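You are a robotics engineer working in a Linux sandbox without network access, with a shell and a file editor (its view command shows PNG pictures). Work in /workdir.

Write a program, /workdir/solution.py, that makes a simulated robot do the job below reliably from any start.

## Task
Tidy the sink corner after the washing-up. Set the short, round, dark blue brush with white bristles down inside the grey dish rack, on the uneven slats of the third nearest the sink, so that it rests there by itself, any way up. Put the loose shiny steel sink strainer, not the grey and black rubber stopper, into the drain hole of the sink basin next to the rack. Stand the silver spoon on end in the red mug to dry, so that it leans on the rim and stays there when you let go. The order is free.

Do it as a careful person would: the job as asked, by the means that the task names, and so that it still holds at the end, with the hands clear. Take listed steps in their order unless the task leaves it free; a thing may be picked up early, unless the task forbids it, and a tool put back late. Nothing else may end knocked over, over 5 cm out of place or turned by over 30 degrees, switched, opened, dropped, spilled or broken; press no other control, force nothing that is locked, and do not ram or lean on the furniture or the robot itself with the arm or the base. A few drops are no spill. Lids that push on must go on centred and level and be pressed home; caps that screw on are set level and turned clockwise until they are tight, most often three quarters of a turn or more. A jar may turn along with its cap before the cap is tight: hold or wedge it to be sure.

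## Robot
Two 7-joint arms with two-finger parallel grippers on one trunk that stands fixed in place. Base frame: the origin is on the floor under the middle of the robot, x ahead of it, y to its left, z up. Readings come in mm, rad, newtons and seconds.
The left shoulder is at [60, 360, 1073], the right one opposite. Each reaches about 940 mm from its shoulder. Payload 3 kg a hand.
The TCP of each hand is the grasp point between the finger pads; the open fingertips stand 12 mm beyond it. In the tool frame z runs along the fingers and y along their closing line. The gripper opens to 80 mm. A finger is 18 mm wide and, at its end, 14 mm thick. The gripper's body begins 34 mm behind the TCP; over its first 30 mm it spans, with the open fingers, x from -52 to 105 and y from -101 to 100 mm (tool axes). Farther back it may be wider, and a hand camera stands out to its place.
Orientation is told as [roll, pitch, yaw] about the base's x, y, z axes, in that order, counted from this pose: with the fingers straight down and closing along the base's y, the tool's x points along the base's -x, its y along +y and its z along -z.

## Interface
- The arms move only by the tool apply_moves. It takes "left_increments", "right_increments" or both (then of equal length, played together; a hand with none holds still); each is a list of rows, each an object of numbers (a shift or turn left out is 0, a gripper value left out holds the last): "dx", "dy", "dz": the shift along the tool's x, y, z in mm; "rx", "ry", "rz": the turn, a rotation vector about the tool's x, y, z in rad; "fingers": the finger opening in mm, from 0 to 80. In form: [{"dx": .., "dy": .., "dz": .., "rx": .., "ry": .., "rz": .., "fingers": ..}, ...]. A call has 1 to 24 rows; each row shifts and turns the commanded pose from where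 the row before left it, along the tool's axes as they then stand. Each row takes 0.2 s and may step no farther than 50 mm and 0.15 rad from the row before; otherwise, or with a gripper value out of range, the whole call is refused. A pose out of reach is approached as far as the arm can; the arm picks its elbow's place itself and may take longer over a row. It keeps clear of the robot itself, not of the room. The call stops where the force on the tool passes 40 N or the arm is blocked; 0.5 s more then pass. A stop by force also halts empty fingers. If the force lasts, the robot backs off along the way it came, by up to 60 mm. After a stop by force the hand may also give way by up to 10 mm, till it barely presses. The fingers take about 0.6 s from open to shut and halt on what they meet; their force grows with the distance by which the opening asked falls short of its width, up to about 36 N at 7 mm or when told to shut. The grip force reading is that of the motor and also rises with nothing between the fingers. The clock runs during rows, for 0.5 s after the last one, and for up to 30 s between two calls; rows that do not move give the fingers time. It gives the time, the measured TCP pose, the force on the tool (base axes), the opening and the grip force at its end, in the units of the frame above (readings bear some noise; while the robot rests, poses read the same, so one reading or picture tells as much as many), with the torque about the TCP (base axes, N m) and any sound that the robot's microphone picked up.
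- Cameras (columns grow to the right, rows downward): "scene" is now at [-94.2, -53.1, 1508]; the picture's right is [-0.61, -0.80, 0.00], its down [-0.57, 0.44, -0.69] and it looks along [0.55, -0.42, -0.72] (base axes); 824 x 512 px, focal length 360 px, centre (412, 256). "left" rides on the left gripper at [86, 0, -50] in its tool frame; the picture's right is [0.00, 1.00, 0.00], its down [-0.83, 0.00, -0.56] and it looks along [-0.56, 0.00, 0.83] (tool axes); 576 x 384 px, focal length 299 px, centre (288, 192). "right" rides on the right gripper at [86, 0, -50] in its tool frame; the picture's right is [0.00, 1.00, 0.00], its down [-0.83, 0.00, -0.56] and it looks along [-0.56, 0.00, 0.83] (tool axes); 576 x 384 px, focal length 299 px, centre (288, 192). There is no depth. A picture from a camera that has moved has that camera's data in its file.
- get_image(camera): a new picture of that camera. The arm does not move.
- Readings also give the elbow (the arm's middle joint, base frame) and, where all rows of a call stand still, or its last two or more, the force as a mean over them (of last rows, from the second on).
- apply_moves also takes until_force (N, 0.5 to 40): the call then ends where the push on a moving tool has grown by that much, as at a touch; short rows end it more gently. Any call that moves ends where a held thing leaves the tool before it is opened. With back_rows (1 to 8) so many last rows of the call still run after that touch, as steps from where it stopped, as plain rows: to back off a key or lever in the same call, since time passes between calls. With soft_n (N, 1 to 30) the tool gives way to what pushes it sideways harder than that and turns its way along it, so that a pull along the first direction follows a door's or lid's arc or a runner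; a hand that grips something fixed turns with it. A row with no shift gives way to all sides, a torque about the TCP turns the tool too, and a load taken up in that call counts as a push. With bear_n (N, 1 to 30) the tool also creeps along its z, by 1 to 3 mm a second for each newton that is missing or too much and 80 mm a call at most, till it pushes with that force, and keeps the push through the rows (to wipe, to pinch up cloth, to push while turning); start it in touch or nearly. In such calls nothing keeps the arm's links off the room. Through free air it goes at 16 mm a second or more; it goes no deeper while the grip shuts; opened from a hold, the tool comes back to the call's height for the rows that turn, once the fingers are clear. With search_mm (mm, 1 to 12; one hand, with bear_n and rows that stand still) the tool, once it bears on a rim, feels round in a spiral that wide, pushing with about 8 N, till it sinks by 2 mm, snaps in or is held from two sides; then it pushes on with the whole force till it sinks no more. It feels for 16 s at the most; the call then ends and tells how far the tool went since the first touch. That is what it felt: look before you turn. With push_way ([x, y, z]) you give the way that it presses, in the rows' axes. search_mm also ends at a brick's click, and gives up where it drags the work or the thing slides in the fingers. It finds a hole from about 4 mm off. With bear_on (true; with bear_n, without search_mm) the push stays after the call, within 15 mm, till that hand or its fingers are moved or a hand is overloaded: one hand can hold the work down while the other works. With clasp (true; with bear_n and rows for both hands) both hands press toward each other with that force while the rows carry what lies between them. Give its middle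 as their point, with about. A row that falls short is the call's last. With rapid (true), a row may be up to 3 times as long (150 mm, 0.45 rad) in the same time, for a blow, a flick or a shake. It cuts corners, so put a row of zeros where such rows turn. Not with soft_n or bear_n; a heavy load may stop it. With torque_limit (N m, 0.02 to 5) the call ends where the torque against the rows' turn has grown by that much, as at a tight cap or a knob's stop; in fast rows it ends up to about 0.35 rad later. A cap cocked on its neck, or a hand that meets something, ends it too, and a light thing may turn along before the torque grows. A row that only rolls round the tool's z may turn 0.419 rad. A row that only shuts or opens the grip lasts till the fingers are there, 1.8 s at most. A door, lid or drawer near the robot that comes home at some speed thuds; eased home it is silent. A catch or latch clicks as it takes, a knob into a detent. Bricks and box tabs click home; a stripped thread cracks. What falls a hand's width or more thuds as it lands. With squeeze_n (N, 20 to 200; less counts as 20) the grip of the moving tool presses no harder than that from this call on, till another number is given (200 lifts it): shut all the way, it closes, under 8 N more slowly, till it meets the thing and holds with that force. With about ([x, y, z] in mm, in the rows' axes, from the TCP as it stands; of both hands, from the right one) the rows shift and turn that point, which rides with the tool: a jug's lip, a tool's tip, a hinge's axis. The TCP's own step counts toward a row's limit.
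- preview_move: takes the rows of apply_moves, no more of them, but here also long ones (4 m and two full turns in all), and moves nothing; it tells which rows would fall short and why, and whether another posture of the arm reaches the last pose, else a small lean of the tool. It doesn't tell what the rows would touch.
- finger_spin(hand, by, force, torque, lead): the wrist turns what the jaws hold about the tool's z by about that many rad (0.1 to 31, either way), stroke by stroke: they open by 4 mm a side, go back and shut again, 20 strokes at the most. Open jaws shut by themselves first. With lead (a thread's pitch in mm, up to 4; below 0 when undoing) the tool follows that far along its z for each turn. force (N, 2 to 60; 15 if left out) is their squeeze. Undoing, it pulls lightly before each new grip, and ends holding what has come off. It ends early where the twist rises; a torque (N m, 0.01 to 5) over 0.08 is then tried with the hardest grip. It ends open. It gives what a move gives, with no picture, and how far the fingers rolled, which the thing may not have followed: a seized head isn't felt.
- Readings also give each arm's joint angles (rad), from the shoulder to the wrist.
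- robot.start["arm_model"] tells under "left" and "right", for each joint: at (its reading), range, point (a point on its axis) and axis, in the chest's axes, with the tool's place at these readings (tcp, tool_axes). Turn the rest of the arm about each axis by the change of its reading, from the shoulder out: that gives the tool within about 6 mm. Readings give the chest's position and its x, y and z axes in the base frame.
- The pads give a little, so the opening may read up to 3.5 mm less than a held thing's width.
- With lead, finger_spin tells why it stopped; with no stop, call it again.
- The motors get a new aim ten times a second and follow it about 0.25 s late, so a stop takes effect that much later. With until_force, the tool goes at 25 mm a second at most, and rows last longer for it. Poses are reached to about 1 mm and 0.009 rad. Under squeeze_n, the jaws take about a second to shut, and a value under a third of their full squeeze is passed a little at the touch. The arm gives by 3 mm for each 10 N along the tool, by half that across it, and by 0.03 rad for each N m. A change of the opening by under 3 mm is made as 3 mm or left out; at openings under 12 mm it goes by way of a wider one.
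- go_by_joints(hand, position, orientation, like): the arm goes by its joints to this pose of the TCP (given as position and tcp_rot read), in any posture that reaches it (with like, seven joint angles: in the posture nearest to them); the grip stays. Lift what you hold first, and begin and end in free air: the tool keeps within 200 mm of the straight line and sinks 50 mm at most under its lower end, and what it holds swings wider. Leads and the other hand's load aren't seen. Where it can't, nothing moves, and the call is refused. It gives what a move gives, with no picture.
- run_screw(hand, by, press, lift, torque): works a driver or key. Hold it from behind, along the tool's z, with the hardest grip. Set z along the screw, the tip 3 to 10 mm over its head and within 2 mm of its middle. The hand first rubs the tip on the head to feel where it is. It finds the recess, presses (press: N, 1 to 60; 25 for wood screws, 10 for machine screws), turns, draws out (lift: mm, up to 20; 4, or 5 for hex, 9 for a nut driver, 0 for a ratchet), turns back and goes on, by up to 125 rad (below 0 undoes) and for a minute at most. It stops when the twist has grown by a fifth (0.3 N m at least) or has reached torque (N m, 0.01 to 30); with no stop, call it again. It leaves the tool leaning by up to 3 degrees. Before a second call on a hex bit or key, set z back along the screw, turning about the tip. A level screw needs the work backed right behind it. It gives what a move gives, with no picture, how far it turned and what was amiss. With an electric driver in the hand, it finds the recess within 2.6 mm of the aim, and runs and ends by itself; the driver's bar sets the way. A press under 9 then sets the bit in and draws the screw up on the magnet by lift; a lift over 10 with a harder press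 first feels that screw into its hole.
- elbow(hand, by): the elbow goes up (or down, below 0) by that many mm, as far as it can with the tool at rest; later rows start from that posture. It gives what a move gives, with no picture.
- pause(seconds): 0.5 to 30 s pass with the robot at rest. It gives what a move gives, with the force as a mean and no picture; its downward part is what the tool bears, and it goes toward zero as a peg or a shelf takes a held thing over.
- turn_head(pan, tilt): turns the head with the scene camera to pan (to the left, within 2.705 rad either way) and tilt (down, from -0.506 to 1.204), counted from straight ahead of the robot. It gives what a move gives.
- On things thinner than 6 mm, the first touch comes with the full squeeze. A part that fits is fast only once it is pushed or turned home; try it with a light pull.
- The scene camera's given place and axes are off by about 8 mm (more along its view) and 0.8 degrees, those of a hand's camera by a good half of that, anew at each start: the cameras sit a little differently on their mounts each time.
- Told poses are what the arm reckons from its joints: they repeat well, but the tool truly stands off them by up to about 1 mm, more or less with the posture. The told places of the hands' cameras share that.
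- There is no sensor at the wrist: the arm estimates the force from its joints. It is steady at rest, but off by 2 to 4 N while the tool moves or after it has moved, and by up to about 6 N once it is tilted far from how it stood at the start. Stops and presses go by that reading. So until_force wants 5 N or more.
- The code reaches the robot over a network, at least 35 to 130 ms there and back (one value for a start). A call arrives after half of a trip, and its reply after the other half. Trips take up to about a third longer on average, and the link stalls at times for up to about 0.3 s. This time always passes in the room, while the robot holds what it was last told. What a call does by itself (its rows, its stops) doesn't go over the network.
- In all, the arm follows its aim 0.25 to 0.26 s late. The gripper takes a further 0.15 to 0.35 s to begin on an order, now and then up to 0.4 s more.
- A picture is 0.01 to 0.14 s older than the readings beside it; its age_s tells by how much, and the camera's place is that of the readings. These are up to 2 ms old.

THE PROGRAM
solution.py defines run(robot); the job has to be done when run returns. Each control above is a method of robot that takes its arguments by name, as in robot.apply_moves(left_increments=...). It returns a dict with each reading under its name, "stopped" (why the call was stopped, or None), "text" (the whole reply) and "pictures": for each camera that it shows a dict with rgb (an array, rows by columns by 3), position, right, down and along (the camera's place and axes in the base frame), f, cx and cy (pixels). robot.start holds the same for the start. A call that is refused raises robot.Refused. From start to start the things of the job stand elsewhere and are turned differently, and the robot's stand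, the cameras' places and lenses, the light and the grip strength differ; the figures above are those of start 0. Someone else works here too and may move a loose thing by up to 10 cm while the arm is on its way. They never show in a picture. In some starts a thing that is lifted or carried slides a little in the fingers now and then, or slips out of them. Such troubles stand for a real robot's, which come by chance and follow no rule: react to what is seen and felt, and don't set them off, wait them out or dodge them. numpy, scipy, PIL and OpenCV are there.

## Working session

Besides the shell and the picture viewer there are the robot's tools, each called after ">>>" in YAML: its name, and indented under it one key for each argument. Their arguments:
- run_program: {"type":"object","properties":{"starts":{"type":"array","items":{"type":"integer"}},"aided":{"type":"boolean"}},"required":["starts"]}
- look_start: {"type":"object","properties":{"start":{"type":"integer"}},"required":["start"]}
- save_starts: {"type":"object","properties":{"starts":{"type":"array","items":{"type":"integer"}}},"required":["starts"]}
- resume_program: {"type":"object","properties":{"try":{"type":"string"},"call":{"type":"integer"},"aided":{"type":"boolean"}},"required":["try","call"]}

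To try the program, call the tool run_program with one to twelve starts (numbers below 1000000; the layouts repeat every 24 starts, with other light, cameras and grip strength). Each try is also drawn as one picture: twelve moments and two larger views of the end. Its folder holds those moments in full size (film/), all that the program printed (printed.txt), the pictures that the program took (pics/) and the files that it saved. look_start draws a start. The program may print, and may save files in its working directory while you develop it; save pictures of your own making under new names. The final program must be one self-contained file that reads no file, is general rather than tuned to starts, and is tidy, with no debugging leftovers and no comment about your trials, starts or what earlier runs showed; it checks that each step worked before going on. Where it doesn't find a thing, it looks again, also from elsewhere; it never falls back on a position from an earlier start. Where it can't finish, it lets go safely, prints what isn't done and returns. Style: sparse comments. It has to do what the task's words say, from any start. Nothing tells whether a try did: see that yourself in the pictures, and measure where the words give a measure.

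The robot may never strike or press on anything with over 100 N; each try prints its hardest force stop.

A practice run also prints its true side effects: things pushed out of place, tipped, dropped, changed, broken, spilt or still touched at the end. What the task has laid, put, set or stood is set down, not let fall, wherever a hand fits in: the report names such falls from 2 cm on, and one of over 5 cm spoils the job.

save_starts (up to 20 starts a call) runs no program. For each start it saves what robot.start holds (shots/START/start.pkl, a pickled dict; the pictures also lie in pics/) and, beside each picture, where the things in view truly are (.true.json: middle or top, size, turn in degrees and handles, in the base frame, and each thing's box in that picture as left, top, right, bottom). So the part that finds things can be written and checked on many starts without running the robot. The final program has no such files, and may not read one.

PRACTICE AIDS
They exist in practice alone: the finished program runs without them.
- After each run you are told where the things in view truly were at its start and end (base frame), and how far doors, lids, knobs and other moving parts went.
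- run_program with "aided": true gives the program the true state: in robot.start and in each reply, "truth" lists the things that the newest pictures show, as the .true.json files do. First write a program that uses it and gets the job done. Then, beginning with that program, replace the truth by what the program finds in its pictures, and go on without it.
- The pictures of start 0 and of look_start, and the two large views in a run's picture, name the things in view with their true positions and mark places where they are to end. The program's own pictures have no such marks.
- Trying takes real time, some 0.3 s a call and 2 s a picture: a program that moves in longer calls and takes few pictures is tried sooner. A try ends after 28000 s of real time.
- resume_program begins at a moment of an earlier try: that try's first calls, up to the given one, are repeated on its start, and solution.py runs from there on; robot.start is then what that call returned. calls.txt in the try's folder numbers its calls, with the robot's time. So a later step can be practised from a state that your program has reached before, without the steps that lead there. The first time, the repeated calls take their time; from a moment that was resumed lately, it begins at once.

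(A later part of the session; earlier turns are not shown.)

```bash
cd /workdir && cat src/b_vision.py src/things.py
```

```text
# ---------------------------------------------------------------- pictures

Pose = namedtuple("Pose", "at rot")
Fit = namedtuple("Fit", "at rot score")


def blur(image, sigma):
    return cv2.GaussianBlur(image, (0, 0), sigma)


def sample(image, uv):
    uv = (uv - 0.5).astype(np.float32)
    return cv2.remap(image, uv, None, cv2.INTER_LINEAR, borderValue=0)


class Picture:
    """A picture with its camera, and the edges and tints that models are matched to."""

    def __init__(self, data, mount=np.zeros(6), fingers=()):
        self.data, self.fingers = data, fingers
        self.told = Rotation.from_matrix(np.array([data["right"], data["down"], data["along"]]).T).as_matrix()
        self.centre = np.array([data["cx"], data["cy"]], np.float32)
        self.f = float(data["f"])
        self.fields = {}
        self.mount(mount)

    def mount(self, offset):
        """Correct the camera's place by a shift (mm) and a turn (mrad) in its own axes."""
        self.eye = self.data["position"] + self.told @ offset[:3]
        self.axes = self.told @ Rotation.from_rotvec(offset[3:6] / 1000).as_matrix()

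    def project(self, points):
        local = (points - self.eye) @ self.axes
        return self.centre + self.f * local[..., :2] / np.maximum(local[..., 2:], 1)

    def shows(self, points, border=8):
        return (np.abs(self.project(points) - self.centre) < self.centre - border).all(-1)

    def on_level(self, uv, z):
        rays = np.c_[(uv - self.centre) / self.f, np.ones(len(uv))] @ self.axes.T
        return self.eye + rays * (z - self.eye[2]) / rays[:, 2:]

    def free(self):
        """1 where the robot's own fingers are not in the way."""
        mask = np.ones(np.shape(self.data["rgb"])[:2], np.float32)
        for corners in self.fingers:
            cv2.fillConvexPoly(mask, cv2.convexHull(np.int32(self.project(corners))), 0)
        return mask[..., None]

    def logs(self):
        rgb = np.asarray(self.data["rgb"], np.float32)
        return np.log(blur(rgb, 0.7) + 0.12 * rgb.mean())

    def edges(self):
        """Each pixel's edge as the cosine and sine of twice its direction, times its clearness."""
        gx, gy = (cv2.Scharr(self.logs, -1, *order) / 32 for order in ((1, 0), (0, 1)))
        double = np.dstack([(gx * gx - gy * gy).mean(2), (2 * gx * gy).mean(2)])
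        power = np.linalg.norm(double, axis=2)
        size = np.sqrt(power)
        clear = size / (cv2.dilate(size, np.ones((3, 3))) + max(1.5 * np.median(size), 0.012))
        return double * (clear ** 2 / (power + 1e-9))[..., None] * self.free

    def tints(self):
        """How blue, how red, how light and how unlike its surroundings each pixel is."""
        r, g, b = np.moveaxis(self.logs, 2, 0)
        light = self.logs.mean(2)
        blue = b - np.maximum(r, g)
        red = r - np.maximum(g, b)
        usual = cv2.medianBlur(np.uint8(self.logs * 42), 71) / np.float32(42)
        odd = cv2.dilate(np.abs(self.logs - usual).max(2), np.ones((3, 3)))
        return np.dstack([np.clip((blue - np.median(blue) - 0.2) / 0.2, 0, 1),
                          np.clip((red - 0.45) / 0.35, 0, 1),
                          np.tanh((light - cv2.blur(light, (81, 81))) / 0.5),
                          np.clip((odd - 0.08) / 0.2, 0, 1)]) * self.free

    def field(self, reach):
        """Edges and tints, spread so that they are felt from about reach pixels away."""
        level = int(np.clip(np.round(2 * np.log2(reach / 0.6)), 0, 9))
        if level not in self.fields:
            sigma = 0.6 * 2 ** (level / 2)
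            edges = blur(self.edges, sigma) - 0.9 * blur(self.edges, 2 * sigma + 3)
            edges *= np.float32(np.hypot(1.2, sigma) * 1.7)
            size = np.linalg.norm(edges, axis=2, keepdims=True) + 1e-6
            self.fields[level] = edges * np.tanh(size) / size, blur(self.tints, sigma / 2)
        return self.fields[level]


def finger_corners(p, rot, width):
    """Corners of the convex pieces that cover the two fingers."""
    tip, bend, root = (10, 0.5, 16.5, 12.5), (11, 0.5, 21, -13), (15, 12, 42, -42)
    pieces = [np.array([(sx * x, width / 2 + y - 1, z) for x, *ys, z in piece for sx in (1, -1) for y in ys])
              for piece in ((tip, bend), (bend, root))]
    return [p + (piece * [1, side, 1]) @ rot.T for piece in pieces for side in (1, -1)]


def mount_offset(pictures, middle):
    """A hand camera's offset on its mount, from the speckles of the counter seen from several sides."""
    scale, half, patch, slack = 0.8, 190, 20, 26
    steps = np.arange(-half, half, scale)
    grid = np.dstack([*np.meshgrid(middle[0] + steps, middle[1] + steps, indexing="ij"),
                      np.full((len(steps),) * 2, COUNTER_Z)])
    maps = []
    for picture in pictures:
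        grey = sample(picture.logs.mean(2), picture.project(grid))
        maps.append((np.clip(blur(grey, 1) - blur(grey, 5), -0.08, 0.08), picture.shows(grid, 30)))
    pairs = []
    spots = list(itertools.product(range(patch + slack, len(steps) - patch - slack, 22), repeat=2))
    for a, b in itertools.combinations(range(len(pictures)), 2):
        found = []
        for i, j in spots:
            if not (maps[a][1][i, j] and maps[b][1][i, j]):
                continue
            window, piece = (maps[k][0][i - n:i + n + 1, j - n:j + n + 1] for k, n in ((b, patch + slack), (a, patch)))
            match = cv2.matchTemplate(window, piece, cv2.TM_CCOEFF_NORMED)
            u, v = np.unravel_index(match.argmax(), match.shape)
            rivals = match.copy()
            rivals[max(u - 4, 0):u + 5, max(v - 4, 0):v + 5] = 0
            if match[u, v] > max(0.5, rivals.max() / 0.7) and 0 < min(u, v) and max(u, v) < 2 * slack:
                fine = [(lo - hi) / (2 * (lo - 2 * mid + hi))
                        for lo, mid, hi in (match[u - 1:u + 2, v], match[u, v - 1:v + 2])]
                shift = np.array([u - slack + fine[0], v - slack + fine[1], 0]) * scale
                found.append((pictures[a].project(grid[i, j]), pictures[b].project(grid[i, j] + shift)))
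        if len(found) > 3:
            pairs.append((pictures[a], pictures[b], np.array(found)))
    if len(pairs) < 3:
        return None

    play = np.array([[4.5, 4.5, 8, 8, 8, 8]] + [[0.5, 0.5, 0.5, 1.5, 1.5, 1.5]] * len(pictures))

    def misses(x, soft):
        offsets = x.reshape(-1, 6) * play
        for picture, own in zip(pictures, offsets[1:]):
            picture.mount(offsets[0] + own)
        apart = np.concatenate([b.project(a.on_level(uv[:, 0], COUNTER_Z)) - uv[:, 1] for a, b, uv in pairs]).ravel()
        return np.r_[x, np.sign(apart) * np.sqrt(np.log1p((apart / soft) ** 2))]

    rough = least_squares(misses, np.zeros(play.size), args=(3,))
    fine = least_squares(misses, rough.x, args=(0.4,))
    doubt = np.sqrt(np.diag(np.linalg.inv(fine.jac.T @ fine.jac)))[:3] * play[0, :3]
    return fine.x[:6] * play[0] if doubt.max() < 2 and np.median(np.abs(fine.fun)) < 0.5 else None


# ---------------------------------------------------------------- shapes

BLUE, RED, LIGHT, ODD = np.eye(4)
Look = namedtuple("Look", "points tangents weights spots tints")


def trace(points, step, weight=1.0):
    """Points along a line of corners, with their directions and weights."""
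    points = np.array(points, float)
    run = np.r_[0, np.cumsum(np.linalg.norm(np.diff(points, axis=0), axis=1))]
    n = max(round(run[-1] / step), 1)
    at = (np.arange(n) + 0.5) * run[-1] / n
    ahead, middle, behind = (np.stack([np.interp(at + d, run, c) for c in points.T], 1) for d in (1, 0, -1))
    return middle, unit(ahead - behind), np.full(n, weight)


def ring(radius, z):
    return heading(np.linspace(0, 360, 73)) * radius + UP * z


def frame(x0, x1, y0, y1, z, rounding):
    corners = [(x1 - rounding, y1 - rounding), (x0 + rounding, y1 - rounding),
               (x0 + rounding, y0 + rounding), (x1 - rounding, y0 + rounding)]
    line = np.vstack([[x, y, z] + rounding * heading(90 * k + np.linspace(0, 90, 7))
                      for k, (x, y) in enumerate(corners)])
    return np.vstack([line, line[0]])


class Outline:
    """A shape whose edges are the same from every side."""

    def __init__(self, traces, spots=(), tints=()):
        points, tangents, weights = map(np.concatenate, zip(*traces))
        self.look = Look(points, tangents, weights / weights.sum(),
                         np.reshape(spots, (-1, 3)), np.reshape(tints, (-1, 4)) / max(len(spots), 1))

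    def seen(self, eye, at, rot, alike):
        yield np.arange(len(at)), rot, self.look


class Turned:
    """A shape turned about z; its profile lists radius, height, crease and the tint up to the next point."""

    def __init__(self, profile, step, colour):
        self.rh = np.array([p[:2] for p in profile], float)
        self.creases = [p[2] for p in profile]
        self.tints = [p[3] if len(p) > 3 else None for p in profile]
        self.step, self.colour = step, colour
        self.solid = np.zeros((800, 320), np.uint8)
        cv2.fillPoly(self.solid, [np.int32(self.rh * 4 + [0, 400])], 1)

    def visible(self, points, normals, eye):
        path = (points + 0.6 * normals)[:, None] + unit(eye - points)[:, None] * np.geomspace(1, 130, 70)[:, None]
        cells = np.stack([np.hypot(path[..., 0], path[..., 1]), path[..., 2]], -1) * 4 + [0, 400]
        return ~sample(self.solid, cells).any(1)

    @functools.cache
    def look(self, polar, distance):
        """The creases, outlines and tinted spots that show from an eye in the x-z plane."""
        eye = heading(0, polar) * distance
        runs = np.diff(self.rh, axis=0)
        outward = unit(runs[:, ::-1] * [1, -1])
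        edges, spots = [], []
        for k, (r, h) in enumerate(self.rh[1:-1], 1):
            points, tangents, _ = trace(ring(r, h), self.step)
            before, after = (unit(flat(points)) * nr + UP * nh for nr, nh in outward[k - 1:k + 1])
            outline = dot(before, eye - points) * dot(after, eye - points) < 0
            edges.append((points, tangents, np.maximum(self.creases[k], outline), unit(before + after)))
        for k, (nr, nh) in enumerate(outward):
            (r0, h0), (r1, h1) = self.rh[k:k + 2]
            graze = (nr * r0 + nh * (h0 - eye[2])) / (nr * eye[0] + 1e-9)
            for side in (1, -1) if abs(graze) < 1 and nr > 0 else ():
                out = np.array([graze, side * np.sqrt(1 - graze ** 2), 0])
                length = np.linalg.norm(runs[k])
                points, tangents, weights = trace([out * r0 + UP * h0, out * r1 + UP * h1], self.step)
                edges.append((points, tangents, weights * length / len(points) / self.step,
                              np.tile(out * nr + UP * nh, (len(points), 1))))
            if self.tints[k] is not None:
                for r, h in trace(self.rh[k:k + 2], 2 * self.step)[0]:
                    points = trace(ring(r, h), 2 * self.step)[0]
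                    normals = unit(flat(points)) * nr + UP * nh
                    facing = dot(normals, unit(eye - points))
                    shown = (facing > 0.15) & self.visible(points, normals, eye)
                    tints = np.outer(facing[shown], self.tints[k]) * min(np.linalg.norm(runs[k]), 9)
                    spots.append((points[shown], tints))
        points, tangents, weights, normals = map(np.concatenate, zip(*edges))
        weights = weights * np.linalg.norm(np.cross(tangents, unit(eye - points)), axis=1)
        shown = self.visible(points, normals, eye) & (weights > 0)
        places, tints = map(np.concatenate, zip(*spots))
        return Look(points[shown], tangents[shown], weights[shown] / weights[shown].sum(),
                    places, tints * self.colour / (np.abs(tints).sum() + 20))

    def seen(self, eye, at, rot, alike):
        axis, toward = rot[:, :, 2], eye - at
        near = across(toward + 1e-3, axis)
        facing = np.stack([near, np.cross(axis, near), axis], -1)
        coarse = 3 if alike else 10
        keys = np.round(angle(toward, axis) / coarse) * coarse * 100
        keys += np.round(4 * np.log(np.linalg.norm(toward, axis=1)))
        for key in keys[:1] if alike else np.unique(keys):
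            group = np.arange(len(at)) if alike else np.flatnonzero(keys == key)
            yield group, facing[group], self.look(key // 100, np.exp(key % 100 / 4))


def match(shape, pictures, at, rot, reach, thin=1, alike=False):
    """How well each pose of a shape agrees with the pictures, to within reach mm."""
    score, in_view = np.zeros((2, len(at)))
    for picture in pictures:
        shown = np.flatnonzero(picture.shows(at, -100))
        if not len(shown):
            continue
        depth = np.median((at[shown] - picture.eye) @ picture.axes[:, 2])
        edges, tints = picture.field(reach * picture.f / max(depth, 50))
        for part in np.array_split(shown, len(shown) // 20000 + 1):
            for group, facing, look in shape.seen(picture.eye, at[part], rot[part], alike):
                group = part[group]
                turned = (picture.axes.T @ facing).astype(np.float32).swapaxes(0, 1)
                origin = ((at[group] - picture.eye) @ picture.axes).astype(np.float32).T[:, :, None]

                def pixels(points):
                    x, y, z = turned @ points.T.astype(np.float32) + origin
                    z = np.maximum(z, 1)
                    return x / z, y / z, np.stack([x / z, y / z], -1) * picture.f + picture.centre

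                x, y, uv = pixels(look.points[::thin])
                tx, ty, tz = turned @ look.tangents[::thin].T.astype(np.float32)
                du, dv = tx - x * tz, ty - y * tz
                edge = sample(edges, uv)
                agree = (edge[..., 0] * (dv * dv - du * du) - edge[..., 1] * 2 * du * dv) / (du * du + dv * dv + 1e-6)
                total = agree @ look.weights[::thin]
                if len(look.spots):
                    tint = sample(tints, pixels(look.spots[::thin])[2])
                    total += np.einsum("nmk,mk->n", tint, look.tints[::thin])
                score[group] += total * thin
                in_view[group] += sample(picture.free, uv) @ look.weights[::thin] * thin
    return score / np.maximum(in_view, 0.35 if len(pictures) == 1 else 1.4)


def displaced(pose, x, pivot):
    """Poses shifted and turned about a pivot, all in a pose's own axes, in mm and degrees."""
    turned = pose.rot @ Rotation.from_rotvec(x[:, 3:], degrees=True).as_matrix()
    return pose.at + x[:, :3] @ pose.rot.T + (pose.rot - turned) @ pivot, turned


def refine(shape, pictures, pose, play, reaches, pivot=(0, 0, 0)):
    """Climb from a pose to the best fit within about that play."""
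    mean, root = np.zeros(6), np.eye(6)
    for reach in np.repeat(reaches, 4):
        x = mean + rng.normal(size=(110, 6)) @ root.T
        x[0] = mean
        score = match(shape, pictures, *displaced(pose, x * play, pivot), reach, alike=True) - 0.002 * dot(x, x)
        best = x[np.argsort(-score)[:12]]
        root = np.linalg.cholesky(0.4 * root @ root.T + 0.05 * (best - mean).T @ (best - mean))
        mean = best.mean(0)
    at, rot = displaced(pose, mean[None] * play, pivot)
    return Fit(at[0], rot[0], match(shape, pictures, at, rot, reaches[-1], alike=True)[0])


def shortlist(shape, pictures, at, rot, count, reach=4):
    """The best of many poses, no two alike."""
    keep = np.argsort(-match(shape, pictures, at, rot, reach * 1.3, thin=5))[:max(len(at) // 25, 1500)]
    at, rot = at[keep], rot[keep]
    score = match(shape, pictures, at, rot, reach)
    found = []
    while len(found) < count and np.isfinite(score.max()):
        i = score.argmax()
        found.append(Pose(at[i], rot[i]))
        apart = np.linalg.norm(at - at[i], axis=1) / reach
        score[apart < 10] *= 0.85
        score[(apart < 3) & (np.abs(rot - rot[i]).max((1, 2)) < 0.5)] = -np.inf
    return found


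def search(shape, pictures, at, rot, play, reach=3.5, finest=0.5, count=5):
    """The best fits that many poses lead to, the best one first."""
    reaches = np.geomspace(reach, finest, 4)
    fits = [refine(shape, pictures, pose, play, reaches) for pose in shortlist(shape, pictures, at, rot, count, reach)]
    return sorted(fits, key=lambda fit: -fit.score)


def spread_out(middle, half, step):
    xs, ys = (np.arange(-h, h + 1, step) for h in np.broadcast_to(half, 2))
    return middle + np.array([(x, y, 0) for x in xs for y in ys], float)


def each_with_each(places, rots):
    return np.repeat(places, len(rots), 0), np.tile(rots, (len(places), 1, 1))


# ---------------------------------------------------------------- the kitchen and its things

KITCHEN_SHAPE = Outline(
    [trace([(343, -600, 105), (343, 885, 105), (343, 885, 0), (-294, 875, 0), (-294, -600, 0)], 20, 0.7),
     trace([(343, 700, 0), (343, 885, 0)], 20),
     trace(frame(-242, 290, -620, 250, 2, 30)[7:21], 20), trace(frame(-200, 190, -180, 195, 0, 60), 20),
     trace(ring(60, -152), 12), trace(ring(43, -155), 12)],
    [(343, y, 75) for y in range(-180, 860, 60)] + [(243, -189, z) for z in range(60, 300, 20)],
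    [-0.3 * LIGHT] * 30)
DRAIN_SHAPE = Outline(
    [trace(ring(r, z), 5) for r, z in ((63.5, 14.5), (57.5, 14.5), (43, 10.5), (24, -16.5), (4, -17.5))])
RACK_GAPS = -154.4 + 28.15 * np.arange(12)
RACK_SHAPE = Outline(
    [trace(frame(-152, 162, -177, 177, 0, 20), 8), trace(frame(-161, 171, -187, 199, 48, 24), 8, 1.5)]
    + [trace([(-148, y + side, 0), (158, y + side, 0)], 26, 0.15) for y in RACK_GAPS for side in (-4, 4)],
    [(x, y + side, 0) for x in range(-140, 160, 48) for y in RACK_GAPS for side in (0, 14)],
    [-0.1 * LIGHT, 0.1 * LIGHT] * 84)
BRUSH_SHAPE = Turned(
    [(0, -55, 0, BLUE), (10, -53.5, 0, BLUE), (16.5, -50, 0, BLUE), (19, -44.5, 0), (19, -41.5, 0.5, BLUE),
     (27, -41, 0, BLUE), (29.3, -38, 0, BLUE), (29.3, -32, 0.7, -LIGHT), (24, -17, 0, -LIGHT),
     (22.5, -10, 0, -LIGHT), (23, -4, 0.7, LIGHT), (27, -2.5, 0, LIGHT), (29.5, 3, 0, LIGHT),
     (29.5, 10, 0, LIGHT), (27, 15, 0.7), (22, 16.5, 0), (0, 17, 0)], 3.5, 0.6)
STRAINER_SHAPE = Turned(
    [(0, -28.5, 0), (3, -28.5, 0), (3, -7, 0, -LIGHT), (14, -6.3, 0, -LIGHT), (21, -3.5, 0, -LIGHT),
     (24, -1, 0.8), (23, 0.5, 0), (33, 3.5, 0), (36.8, 6.5, 0), (37.6, 10, 0), (38, 19.5, 0), (39.2, 20.7, 1),
     (37, 21.2, 0.6), (36.4, 8.8, 0.8), (24, 2, 0), (2.5, 1, 0), (2.5, 19.3, 0), (6.5, 20.5, 0),
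     (7.9, 23.5, 2.5), (6, 26.5, 0), (0, 28, 0)], 3.5, 0.1)
STOPPER_SHAPE = Turned(
    [(0, -19, 0), (38, -19, 0), (38, -9, 0), (42, -7.5, 0.5), (42, -3, 1, LIGHT), (33, 6, 1, -LIGHT),
     (29, 12, 0, -LIGHT), (22, 15, 0.5), (20, 17.5, 0.3, -LIGHT), (13, 16, 1), (13, 7, 0), (0, 7, 0)], 4, 0.5)
MUG_SHAPE = Turned(
    [(0, -47, 0), (33, -47, 0.5, RED), (37.5, -41, 0, RED), (39, -20, 0, RED), (39.3, 46, 0), (39, 47.5, 1),
     (36, 47.5, 0.6, -RED), (33.5, -40, 0.4), (0, -40, 0)], 5, 0.7)
HANDLE_SHAPE = Outline(
    [trace([(42, y, 33), (60, y, 36), (73, y, 22)], 5) for y in (-7, 7)],
    [(48, 0, 31), (60, 0, 31), (70, 0, 20), (70, 0, 5), (62, 0, -10), (48, 0, -22)], [RED] * 6)
SPOON_SIDE = np.array(
    [(-95, 0, -6.5), (-92, 5.8, -7), (-80, 6.6, -7.5), (-70, 6.3, -7.3), (-50, 5.6, -4.5), (-25, 4.2, 0.2),
     (0, 2.9, 4.9), (15, 2.4, 7.6), (26, 3, 7.2), (33, 4.1, 6), (38, 10.6, 5.2), (46, 16.4, 4.2),
     (56, 19.4, 4), (65, 19.5, 4), (76, 17.5, 4.3), (86, 12.5, 5.2), (92, 6.8, 5.6), (94, 0, 5.5)])


def on_spoon(x, y=0):
    return np.stack(np.broadcast_arrays(x, y, np.interp(x, *SPOON_SIDE.T[::2])), -1)


def spoon_shape(bowl, on, beside, calm):
    """The spoon's outline, with grids of spots on it that stand out and beside it that do not."""
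    on, beside = ([on_spoon(x, y) for xs, ys in grids for x in xs for y in ys] for grids in (on, beside))
    traces = [trace(part * [1, side, 1], 4, weight)
              for side in (1, -1) for part, weight in ((SPOON_SIDE[:9], 1), (SPOON_SIDE[8:], bowl))]
    return Outline(traces, on + beside, [0.55 * ODD] * len(on) + [-calm * ODD] * len(beside))


SPOON_SHAPE = spoon_shape(
    2.5, [(range(-84, 24, 9), [0]), ((48, 58, 68, 78), (-9, 0, 9))],
    [((40, 55, 70, 85), (-30, 30)), ((-80, -50, -20, 10), (-15, 15)), ((-108, 106), (-6, 6))], 0.75)
DEEP_SPOON_SHAPE = spoon_shape(
    0.7, [(range(-84, -10, 7), [0])], [(range(-84, -10, 14), (-15, 15)), ((-114, -108), [0])], 0.2)
HELD_SPOON_SHAPE = spoon_shape(3.5, [], [], 0)

KNOB = np.array([0.0, 0.0, 23.5])
PIN = np.array([0.0, 0.0, -21.0])
SEATED_Z = 735.0
LEANING_Z = 755.0


@dataclass(eq=False)
class Thing:
    """A loose thing, in its own axes."""
    name: str
    shape: object
    sure: float             # the score from which a fit counts
    play: tuple             # how far a fit may stray from a resting pose, in mm and degrees
    rests: list             # the height of its middle, its roll, its pitch and a step in yaw, for each way to rest
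    drums: list             # its bulk as an obstacle
    balls: list = ()        # its bulk as a load
    opening: float = 0
    widths: tuple = ()      # the grip reads between these two while it holds the thing
    squeeze: float = 40
    held_shape: object = None
    loose: tuple = ()       # how far it tends to slide and pivot between the fingers
    tip: tuple = ()         # the point that has to hit its mark
    slack: float = 0        # by how much that point may be off

    def solids(self, pose):
        return [(pose.at + pose.rot @ middle, pose.rot @ axis, *size) for middle, axis, *size in self.drums]

    def bulk(self, pose):
        balls = np.array(self.balls, float)
        return np.c_[pose.at + balls[:, :3] @ pose.rot.T, balls[:, 3]]

    def resting(self, places):
        poses = [each_with_each(places + UP * height,
                                turn(UP, np.arange(0, 360, step)) @ turn([0, 1, 0], pitch) @ turn([1, 0, 0], roll))
                 for height, roll, pitch, step in self.rests]
        return map(np.concatenate, zip(*poses))


BRUSH = Thing("brush", BRUSH_SHAPE, 0.55, (5, 5, 5, 10, 10, 0),
              [(29, 0, 90, 20), (55, 0, 0, 360), (48, 0, 180, 360)],
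              [((0, 0, -5), UP, 31, 50)], [(0, 0, z, 32) for z in (-28, 0, 22)], 74, (20, 68))
STRAINER = Thing("strainer", STRAINER_SHAPE, 0.28, (5, 5, 5, 10, 10, 0), [(22, 0, 44, 24), (27, 0, 162, 24)],
                 [((0, 0, 8), UP, 40, 15), ((0, 0, 0), UP, 8, 28)], [(0, 0, 8, 41), (0, 0, -22, 8)],
                 24, (1, 19), 40, STRAINER_SHAPE, loose=(4, 1, 4, 1.5, 16, 0), tip=(0, 0, -28), slack=5)
SPOON = Thing("spoon", SPOON_SHAPE, 0.4, (5, 5, 0.7, 8, 1.5, 4),
              [(9, 0, 0, 6), (9, 15, 0, 6), (9, -15, 0, 6), (9, 180, 2, 6)],
              [((0, 0, 0), (1, 0, 0), 10, 95), ((64, 0, 0), UP, 30, 8)],
              [(x, 0, 0, r) for x, r in ((-88, 10), (-60, 8), (0, 10), (30, 12), (55, 21), (75, 21))],
              24, (0.8, 16), 20, HELD_SPOON_SHAPE, loose=(1.5, 0.8, 1.5, 8, 10, 1), tip=(94.5, 0, 3), slack=9)
MUG = Thing("mug", MUG_SHAPE, 0.36, (5, 5, 1, 0, 0, 0), [(47.5, 0, 0, 360)],
            [((0, 0, 0), UP, 40, 48), ((56, 0, 5), (0, 1, 0), 30, 8)])
STOPPER = Thing("stopper", STOPPER_SHAPE, 0.42, (5, 5, 3, 3, 3, 0), [(16, 0, 0, 360)],
                [((0, 0, 0), UP, 45, 19)])


def in_drain(drain):
    """The strainer's poses from seated to leaning in the drain."""
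    places = np.vstack([spread_out(drain + UP * z, 9, 3) for z in np.arange(SEATED_Z, LEANING_Z + 9, 4)])
    axes = [heading(np.arange(0, 360, 450 / tilt), tilt) for tilt in np.arange(0.1, 45, 7)]
    return each_with_each(places, aim(UP, np.vstack(axes)))


def standing(up, toward, spin):
    """The spoon's axes with its handle along up and its hollow turned by spin from toward."""
    face = apply(turn(up, spin), across(toward, up))
    return np.stack([-up, np.cross(up, face), face], -1)


def in_mug(mug):
    """The spoon's poses when it leans on the mug's rim."""
    yaw, spin, lean, out = np.array(list(itertools.product(
        range(0, 360, 6), range(0, 360, 90), (14, 19, 24, 29, 34, 38), (30, 34, 38, 42)))).T
    up = heading(yaw, lean)
    rim = mug.at + 47.5 * UP + heading(yaw) * out[:, None]
    return rim + up * (93 - 88 / up[:, 2:]), standing(up, -heading(yaw), spin)
```

```bash
cd /workdir && cat src/c_job.py
```

```text
# ---------------------------------------------------------------- grasps and set-downs

def chain(p, rot, first, second, lengths):
    """Poses that back away from p, by two lengths along first and two more along second."""
    a, b, c, d = lengths
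    steps = [0 * first, a * first, b * first, b * first + c * second, b * first + (c + d) * second]
    return np.stack([p + step for step in steps], 1), np.repeat(rot[:, None], 5, 1)


ESCAPE = [(-1, 1), (-1, 1), (-0.5, 1)]


def brush_grasp(body, arm, brush):
    """Across the waist, from whatever side is free."""
    axis = brush.rot[:, 2]
    top = across(UP + [1e-3, 0, 0], axis)

    def build(x):
        roll, lean, flip, skew, lift = x.T[:5]
        back = apply(turn(axis, roll), top)
        closing = np.cross(axis, back)
        along = -apply(turn(closing, lean), back)
        rot = turn(back, skew) @ square(along, closing * np.sign(flip)[:, None])
        short = np.maximum(29 + 19 * np.abs(np.sin(np.radians(lean))) - 34 * np.cos(np.radians(lean)), -1.5)
        p = brush.at - 11 * axis + back * np.minimum(short, 6)[:, None]
        first = across(-rot[:, :, 2] + UP * lift[:, None], rot[:, :, 1])
        slant = angle(along, -UP) if abs(axis[2]) > 0.7 else lean
        cost = (slant / 18) ** 2 + (skew / 6) ** 2 + (np.clip(short, 0, 6) / 3) ** 2
        return *chain(p, rot, first, unit(first + x[:, 5:]), (15, 45, 25, 25)), cost

    span, lean = (180, 75) if abs(axis[2]) > 0.7 else (55, 50)
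    bounds = [(-span, span), (-lean, lean), (-1, 1), (-12, 12), (0, 1), *ESCAPE]
    return body.choose(arm, bounds, build, BRUSH.opening, ignore=[BRUSH], touch=9, effort=10)


def brush_set_down(body, arm, held):
    """On its side in the middle of the third of the rack nearest the sink."""
    level = aim(held.rot[:, 2], [0, -1, 0])

    def build(x):
        yaw, roll, dx, dy = x.T
        rot = turn(UP, yaw) @ turn([0, 1, 0], roll) @ level
        middle = body.room.rack + np.stack([dx, dy - 98, 0 * dx + SLATS_Z + 29.5], 1)
        cost = (np.sin(np.radians(yaw)) / 0.35) ** 2 + (dx / 60) ** 2 + (dy / 10) ** 2
        cost += (angle(rot[:, :, 2], -UP) / 20) ** 2
        return *chain(middle - apply(rot, held.at), rot, UP, UP, (30, 55, 25, 25)), cost

    bounds = [(-180, 180), (-180, 180), (-80, 60), (-15, 15)]
    return body.choose(arm, bounds, build, BRUSH.opening, touch=5, effort=9)


def strainer_grasp(body, arm, strainer):
    """By the knob, as nearly along the strainer's axis as the room allows."""
    axis = strainer.rot[:, 2]

    def build(x):
        off, about, lift = x.T[:3]
        closing = apply(turn(axis, about), strainer.rot[:, 0])
        back = apply(turn(closing, off), axis)
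        sin, cos = np.sin(np.radians(off))[:, None], np.cos(np.radians(off))[:, None]
        short = np.maximum(39.2 * np.abs(sin) - 2.8 * cos - 32, -4)
        p = strainer.at + strainer.rot @ KNOB + back * short + np.cross(back, closing) * 2 * sin
        first = unit(back + axis * lift[:, None])
        cost = (np.maximum(np.abs(off) - 45, 0) / 5) ** 2 + np.abs(off) / 10
        return *chain(p, square(-back, closing), first, unit(first + x[:, 3:]), (10, 32, 28, 28)), cost

    bounds = [(-76, 76), (-180, 180), (0, 0.6), *ESCAPE]
    return body.choose(arm, bounds, build, STRAINER.opening, ignore=[STRAINER], touch=12, effort=14, margin=10)


def strainer_set_down(body, arm, held, seat):
    """Upright and down to its seat, or else leaning in the drain so that it can be taken anew."""
    level = aim(held.rot[:, 2], UP)
    hinge = unit(np.cross(-level[:, 2], UP) + [1e-9, 0, 0])
    off = angle(-level[:, 2], UP)

    def build(x):
        yaw, tilt = x.T[:2]
        rot = turn(UP, yaw) @ turn(hinge, tilt) @ level
        p = body.room.drain + UP * (SEATED_Z if seat else LEANING_Z) - apply(rot, held.at)
        cost = np.zeros(len(x)) if seat else ((tilt - 20) / 6) ** 2
        return *chain(p, rot, UP, unit(UP + x[:, 2:] @ np.eye(2, 3)), (20, 50, 35, 35)), cost

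    bounds = [(-180, 180), (0, 0 if seat else off), (-0.6, 0.6), (-0.6, 0.6)]
    return body.choose(arm, bounds, build, STRAINER.opening, touch=30, effort=9, margin=8)


def pin_grasp(body, arm, strainer):
    """An overturned strainer by its pin, from so far to the side that the hand can tip it back."""
    axis = -strainer.rot[:, 2]

    def build(x):
        off, about, lift = x.T[:3]
        closing = apply(turn(axis, about), strainer.rot[:, 0])
        back = apply(turn(closing, -off), axis)
        first = unit(back + axis * lift[:, None])
        p = strainer.at + strainer.rot @ PIN + 3 * back
        cost = ((off - 70) / 8) ** 2
        return *chain(p, square(-back, closing), first, unit(first + x[:, 3:]), (15, 35, 28, 28)), cost

    bounds = [(20, 70), (-180, 180), (0, 3), *ESCAPE]
    return body.choose(arm, bounds, build, STRAINER.opening, ignore=[STRAINER], touch=12, effort=14, margin=10)


def strainer_tip_back(body, arm, held):
    """On its edge on the basin's floor, leaning toward the pin, so that it settles the right way up."""
    radii, heights = STRAINER_SHAPE.rh.T

    def build(x):
        yaw, lean, roll, dx, dy = x.T[:5]
        back = heading(yaw, lean)
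        rot = turn(UP, yaw) @ turn([0, 1, 0], lean) @ turn(UP, roll) @ TOOL_DOWN
        tilt = np.radians(angle(rot @ held.rot[:, 2], UP))[:, None]
        height = BASIN_Z + 5 + (radii * np.sin(tilt) - heights * np.cos(tilt)).max(1)
        middle = body.room.drain + np.stack([dx, dy, height], 1)
        cost = (np.degrees(tilt[:, 0]) / 75) ** 8 + (np.maximum(100 - np.hypot(dx, dy), 0) / 10) ** 2
        return *chain(middle - rot @ held.at, rot, back, unit(UP + back + x[:, 5:]), (20, 50, 30, 30)), cost

    bounds = [(-180, 180), (20, 75), (-60, 60), (-115, 105), (-95, 110), *ESCAPE]
    return body.choose(arm, bounds, build, 70, touch=8, effort=14, margin=10)


def on_handle(spoon, floor, x, flip):
    """The hand at a place on the lying spoon's handle, tilted and rolled; also how far short the pads' middle stays."""
    place, tilt, roll = x.T
    ahead = unit(flat(spoon.rot[..., 0]))
    side = apply(turn(ahead, roll), np.cross(UP, ahead))
    along = apply(turn(side, -tilt), np.cross(side, ahead))
    rot = square(along, side * flip)
    handle = spoon.at + apply(spoon.rot, on_spoon(place))
    short = (floor + 1 + np.abs(rot[:, 2]) @ [9, SPOON.opening / 2 + 10, 12] - handle[:, 2]) / -along[:, 2]
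    return handle - along * short[:, None], rot, short - 7 * np.abs(np.tan(np.radians(tilt)))


SPOON_HOLD = np.array([-32.0, 32.0, 0.0])


def spoon_grasp(body, arm, spoon, flip, anyhow):
    """By the edges of the handle; unless anyhow will do, the fingers point toward the bowl."""
    def build(x):
        p, rot, short = on_handle(spoon, body.room.support(spoon.at), x, flip)
        cost = (((x - SPOON_HOLD) / ((40, 50, 10) if anyhow else (6, 9, 4))) ** 2).sum(1)
        cost += (np.maximum(short - 6, 0) / 1.2) ** 2
        cost += 8 * (rot[:, :, 0] @ spoon.rot[:, 0] < 0)  # the camera should see the bowl
        first = unit(UP - rot[:, :, 2] * anyhow)
        return *chain(p, rot, first, UP, (15, 50, 30, 30)), cost

    bounds = [(-80, 20), (-60, 60), (-32, 32)] if anyhow else [(-42, -18), (0, 42), (-15, 15)]
    return body.choose(arm, bounds, build, SPOON.opening, ignore=[SPOON], touch=9, effort=7 + 5 * anyhow, margin=8)


def spoon_in_the_open(body, arm, held, grasp):
    """Flat on the bare counter, where there is room to take it by the best hold."""
    room, (p, rot) = body.room, grasp.poses[0]
    lying = Pose(p + rot @ held.at, rot @ held.rot)

    def build(x):
        spin = turn(UP, x[:, 2])
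        spoon = Pose(room.drain + np.c_[x[:, :2], 0 * x[:, 2] + COUNTER_Z + 9], spin @ lying.rot)
        ends = spoon.at[:, None] + flat(spoon.rot[:, None, :, 0]) * np.linspace(-92, 92, 7)[:, None]
        free = np.minimum(room.gap(ends + 45 * UP, [SPOON]), np.minimum(room.over_top(ends), room.off_towel(ends)))
        hand, axes, _ = on_handle(spoon, COUNTER_Z, SPOON_HOLD + 0 * x, -1)
        space = room.gap(hand[:, None] + HAND_BALLS[:, :3] @ axes.swapaxes(1, 2), [SPOON]) - HAND_BALLS[:, 3]
        cost = (np.maximum(35 - free.min(1), 0) / 7) ** 2 + (np.maximum(22 - space.min(1), 0) / 4) ** 2
        cost += (x[:, 2] / 90) ** 2 + np.linalg.norm(spoon.at - lying.at, axis=1) / 60
        down = flat(spoon.at + spin @ (p - lying.at)) + UP * (p[2] - room.support(lying.at) + COUNTER_Z)
        return *chain(down, spin @ rot, UP, UP, (15, 35, 10, 10)), cost

    bounds = [(-240, -130), (300, 640), (-180, 180)]
    return body.choose(arm, bounds, build, SPOON.opening, ignore=[SPOON], touch=9, effort=9, margin=8)


def off_the_handle(p, rot):
    """The hand's way out from the standing spoon: back, then up."""
    return [p - back * rot[..., 2] + up * UP for back, up in ((22, 0), (45, 0), (45, 35), (45, 70))]


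def spoon_set_down(body, arm, held, mug):
    """Bowl down at one side of the mug's floor, the handle just short of the rim across from it."""
    def build(x):
        yaw, spin, lean = x.T
        out, up = heading(yaw), heading(yaw, lean)
        rot = standing(up, -out, spin) @ held.rot.T
        tip = flat(mug.at) - 14 * out + UP * (MUG_FLOOR_Z + 1)
        p = tip - apply(rot, held.at + held.rot @ SPOON.tip)
        cost = ((lean - 22) / 5) ** 2 + (np.sin(np.radians(spin)) / 0.6) ** 2 + (spin / 130) ** 2
        cost += (np.maximum(70 - body.room.over_top(p), 0) / 30) ** 2
        way_in = chain(p, rot, unit(UP + 0.16 * out), UP, (25, 70, 35, 30))[0]
        points = np.concatenate([np.stack(off_the_handle(p, rot)[::-1], 1), way_in], 1)
        return points, np.repeat(rot[:, None], 9, 1), cost

    plan = body.choose(arm, [(-180, 180), (-180, 180), (10, 22)], build, SPOON.opening, effort=8)
    return plan and plan._replace(poses=plan.poses[4:])
```

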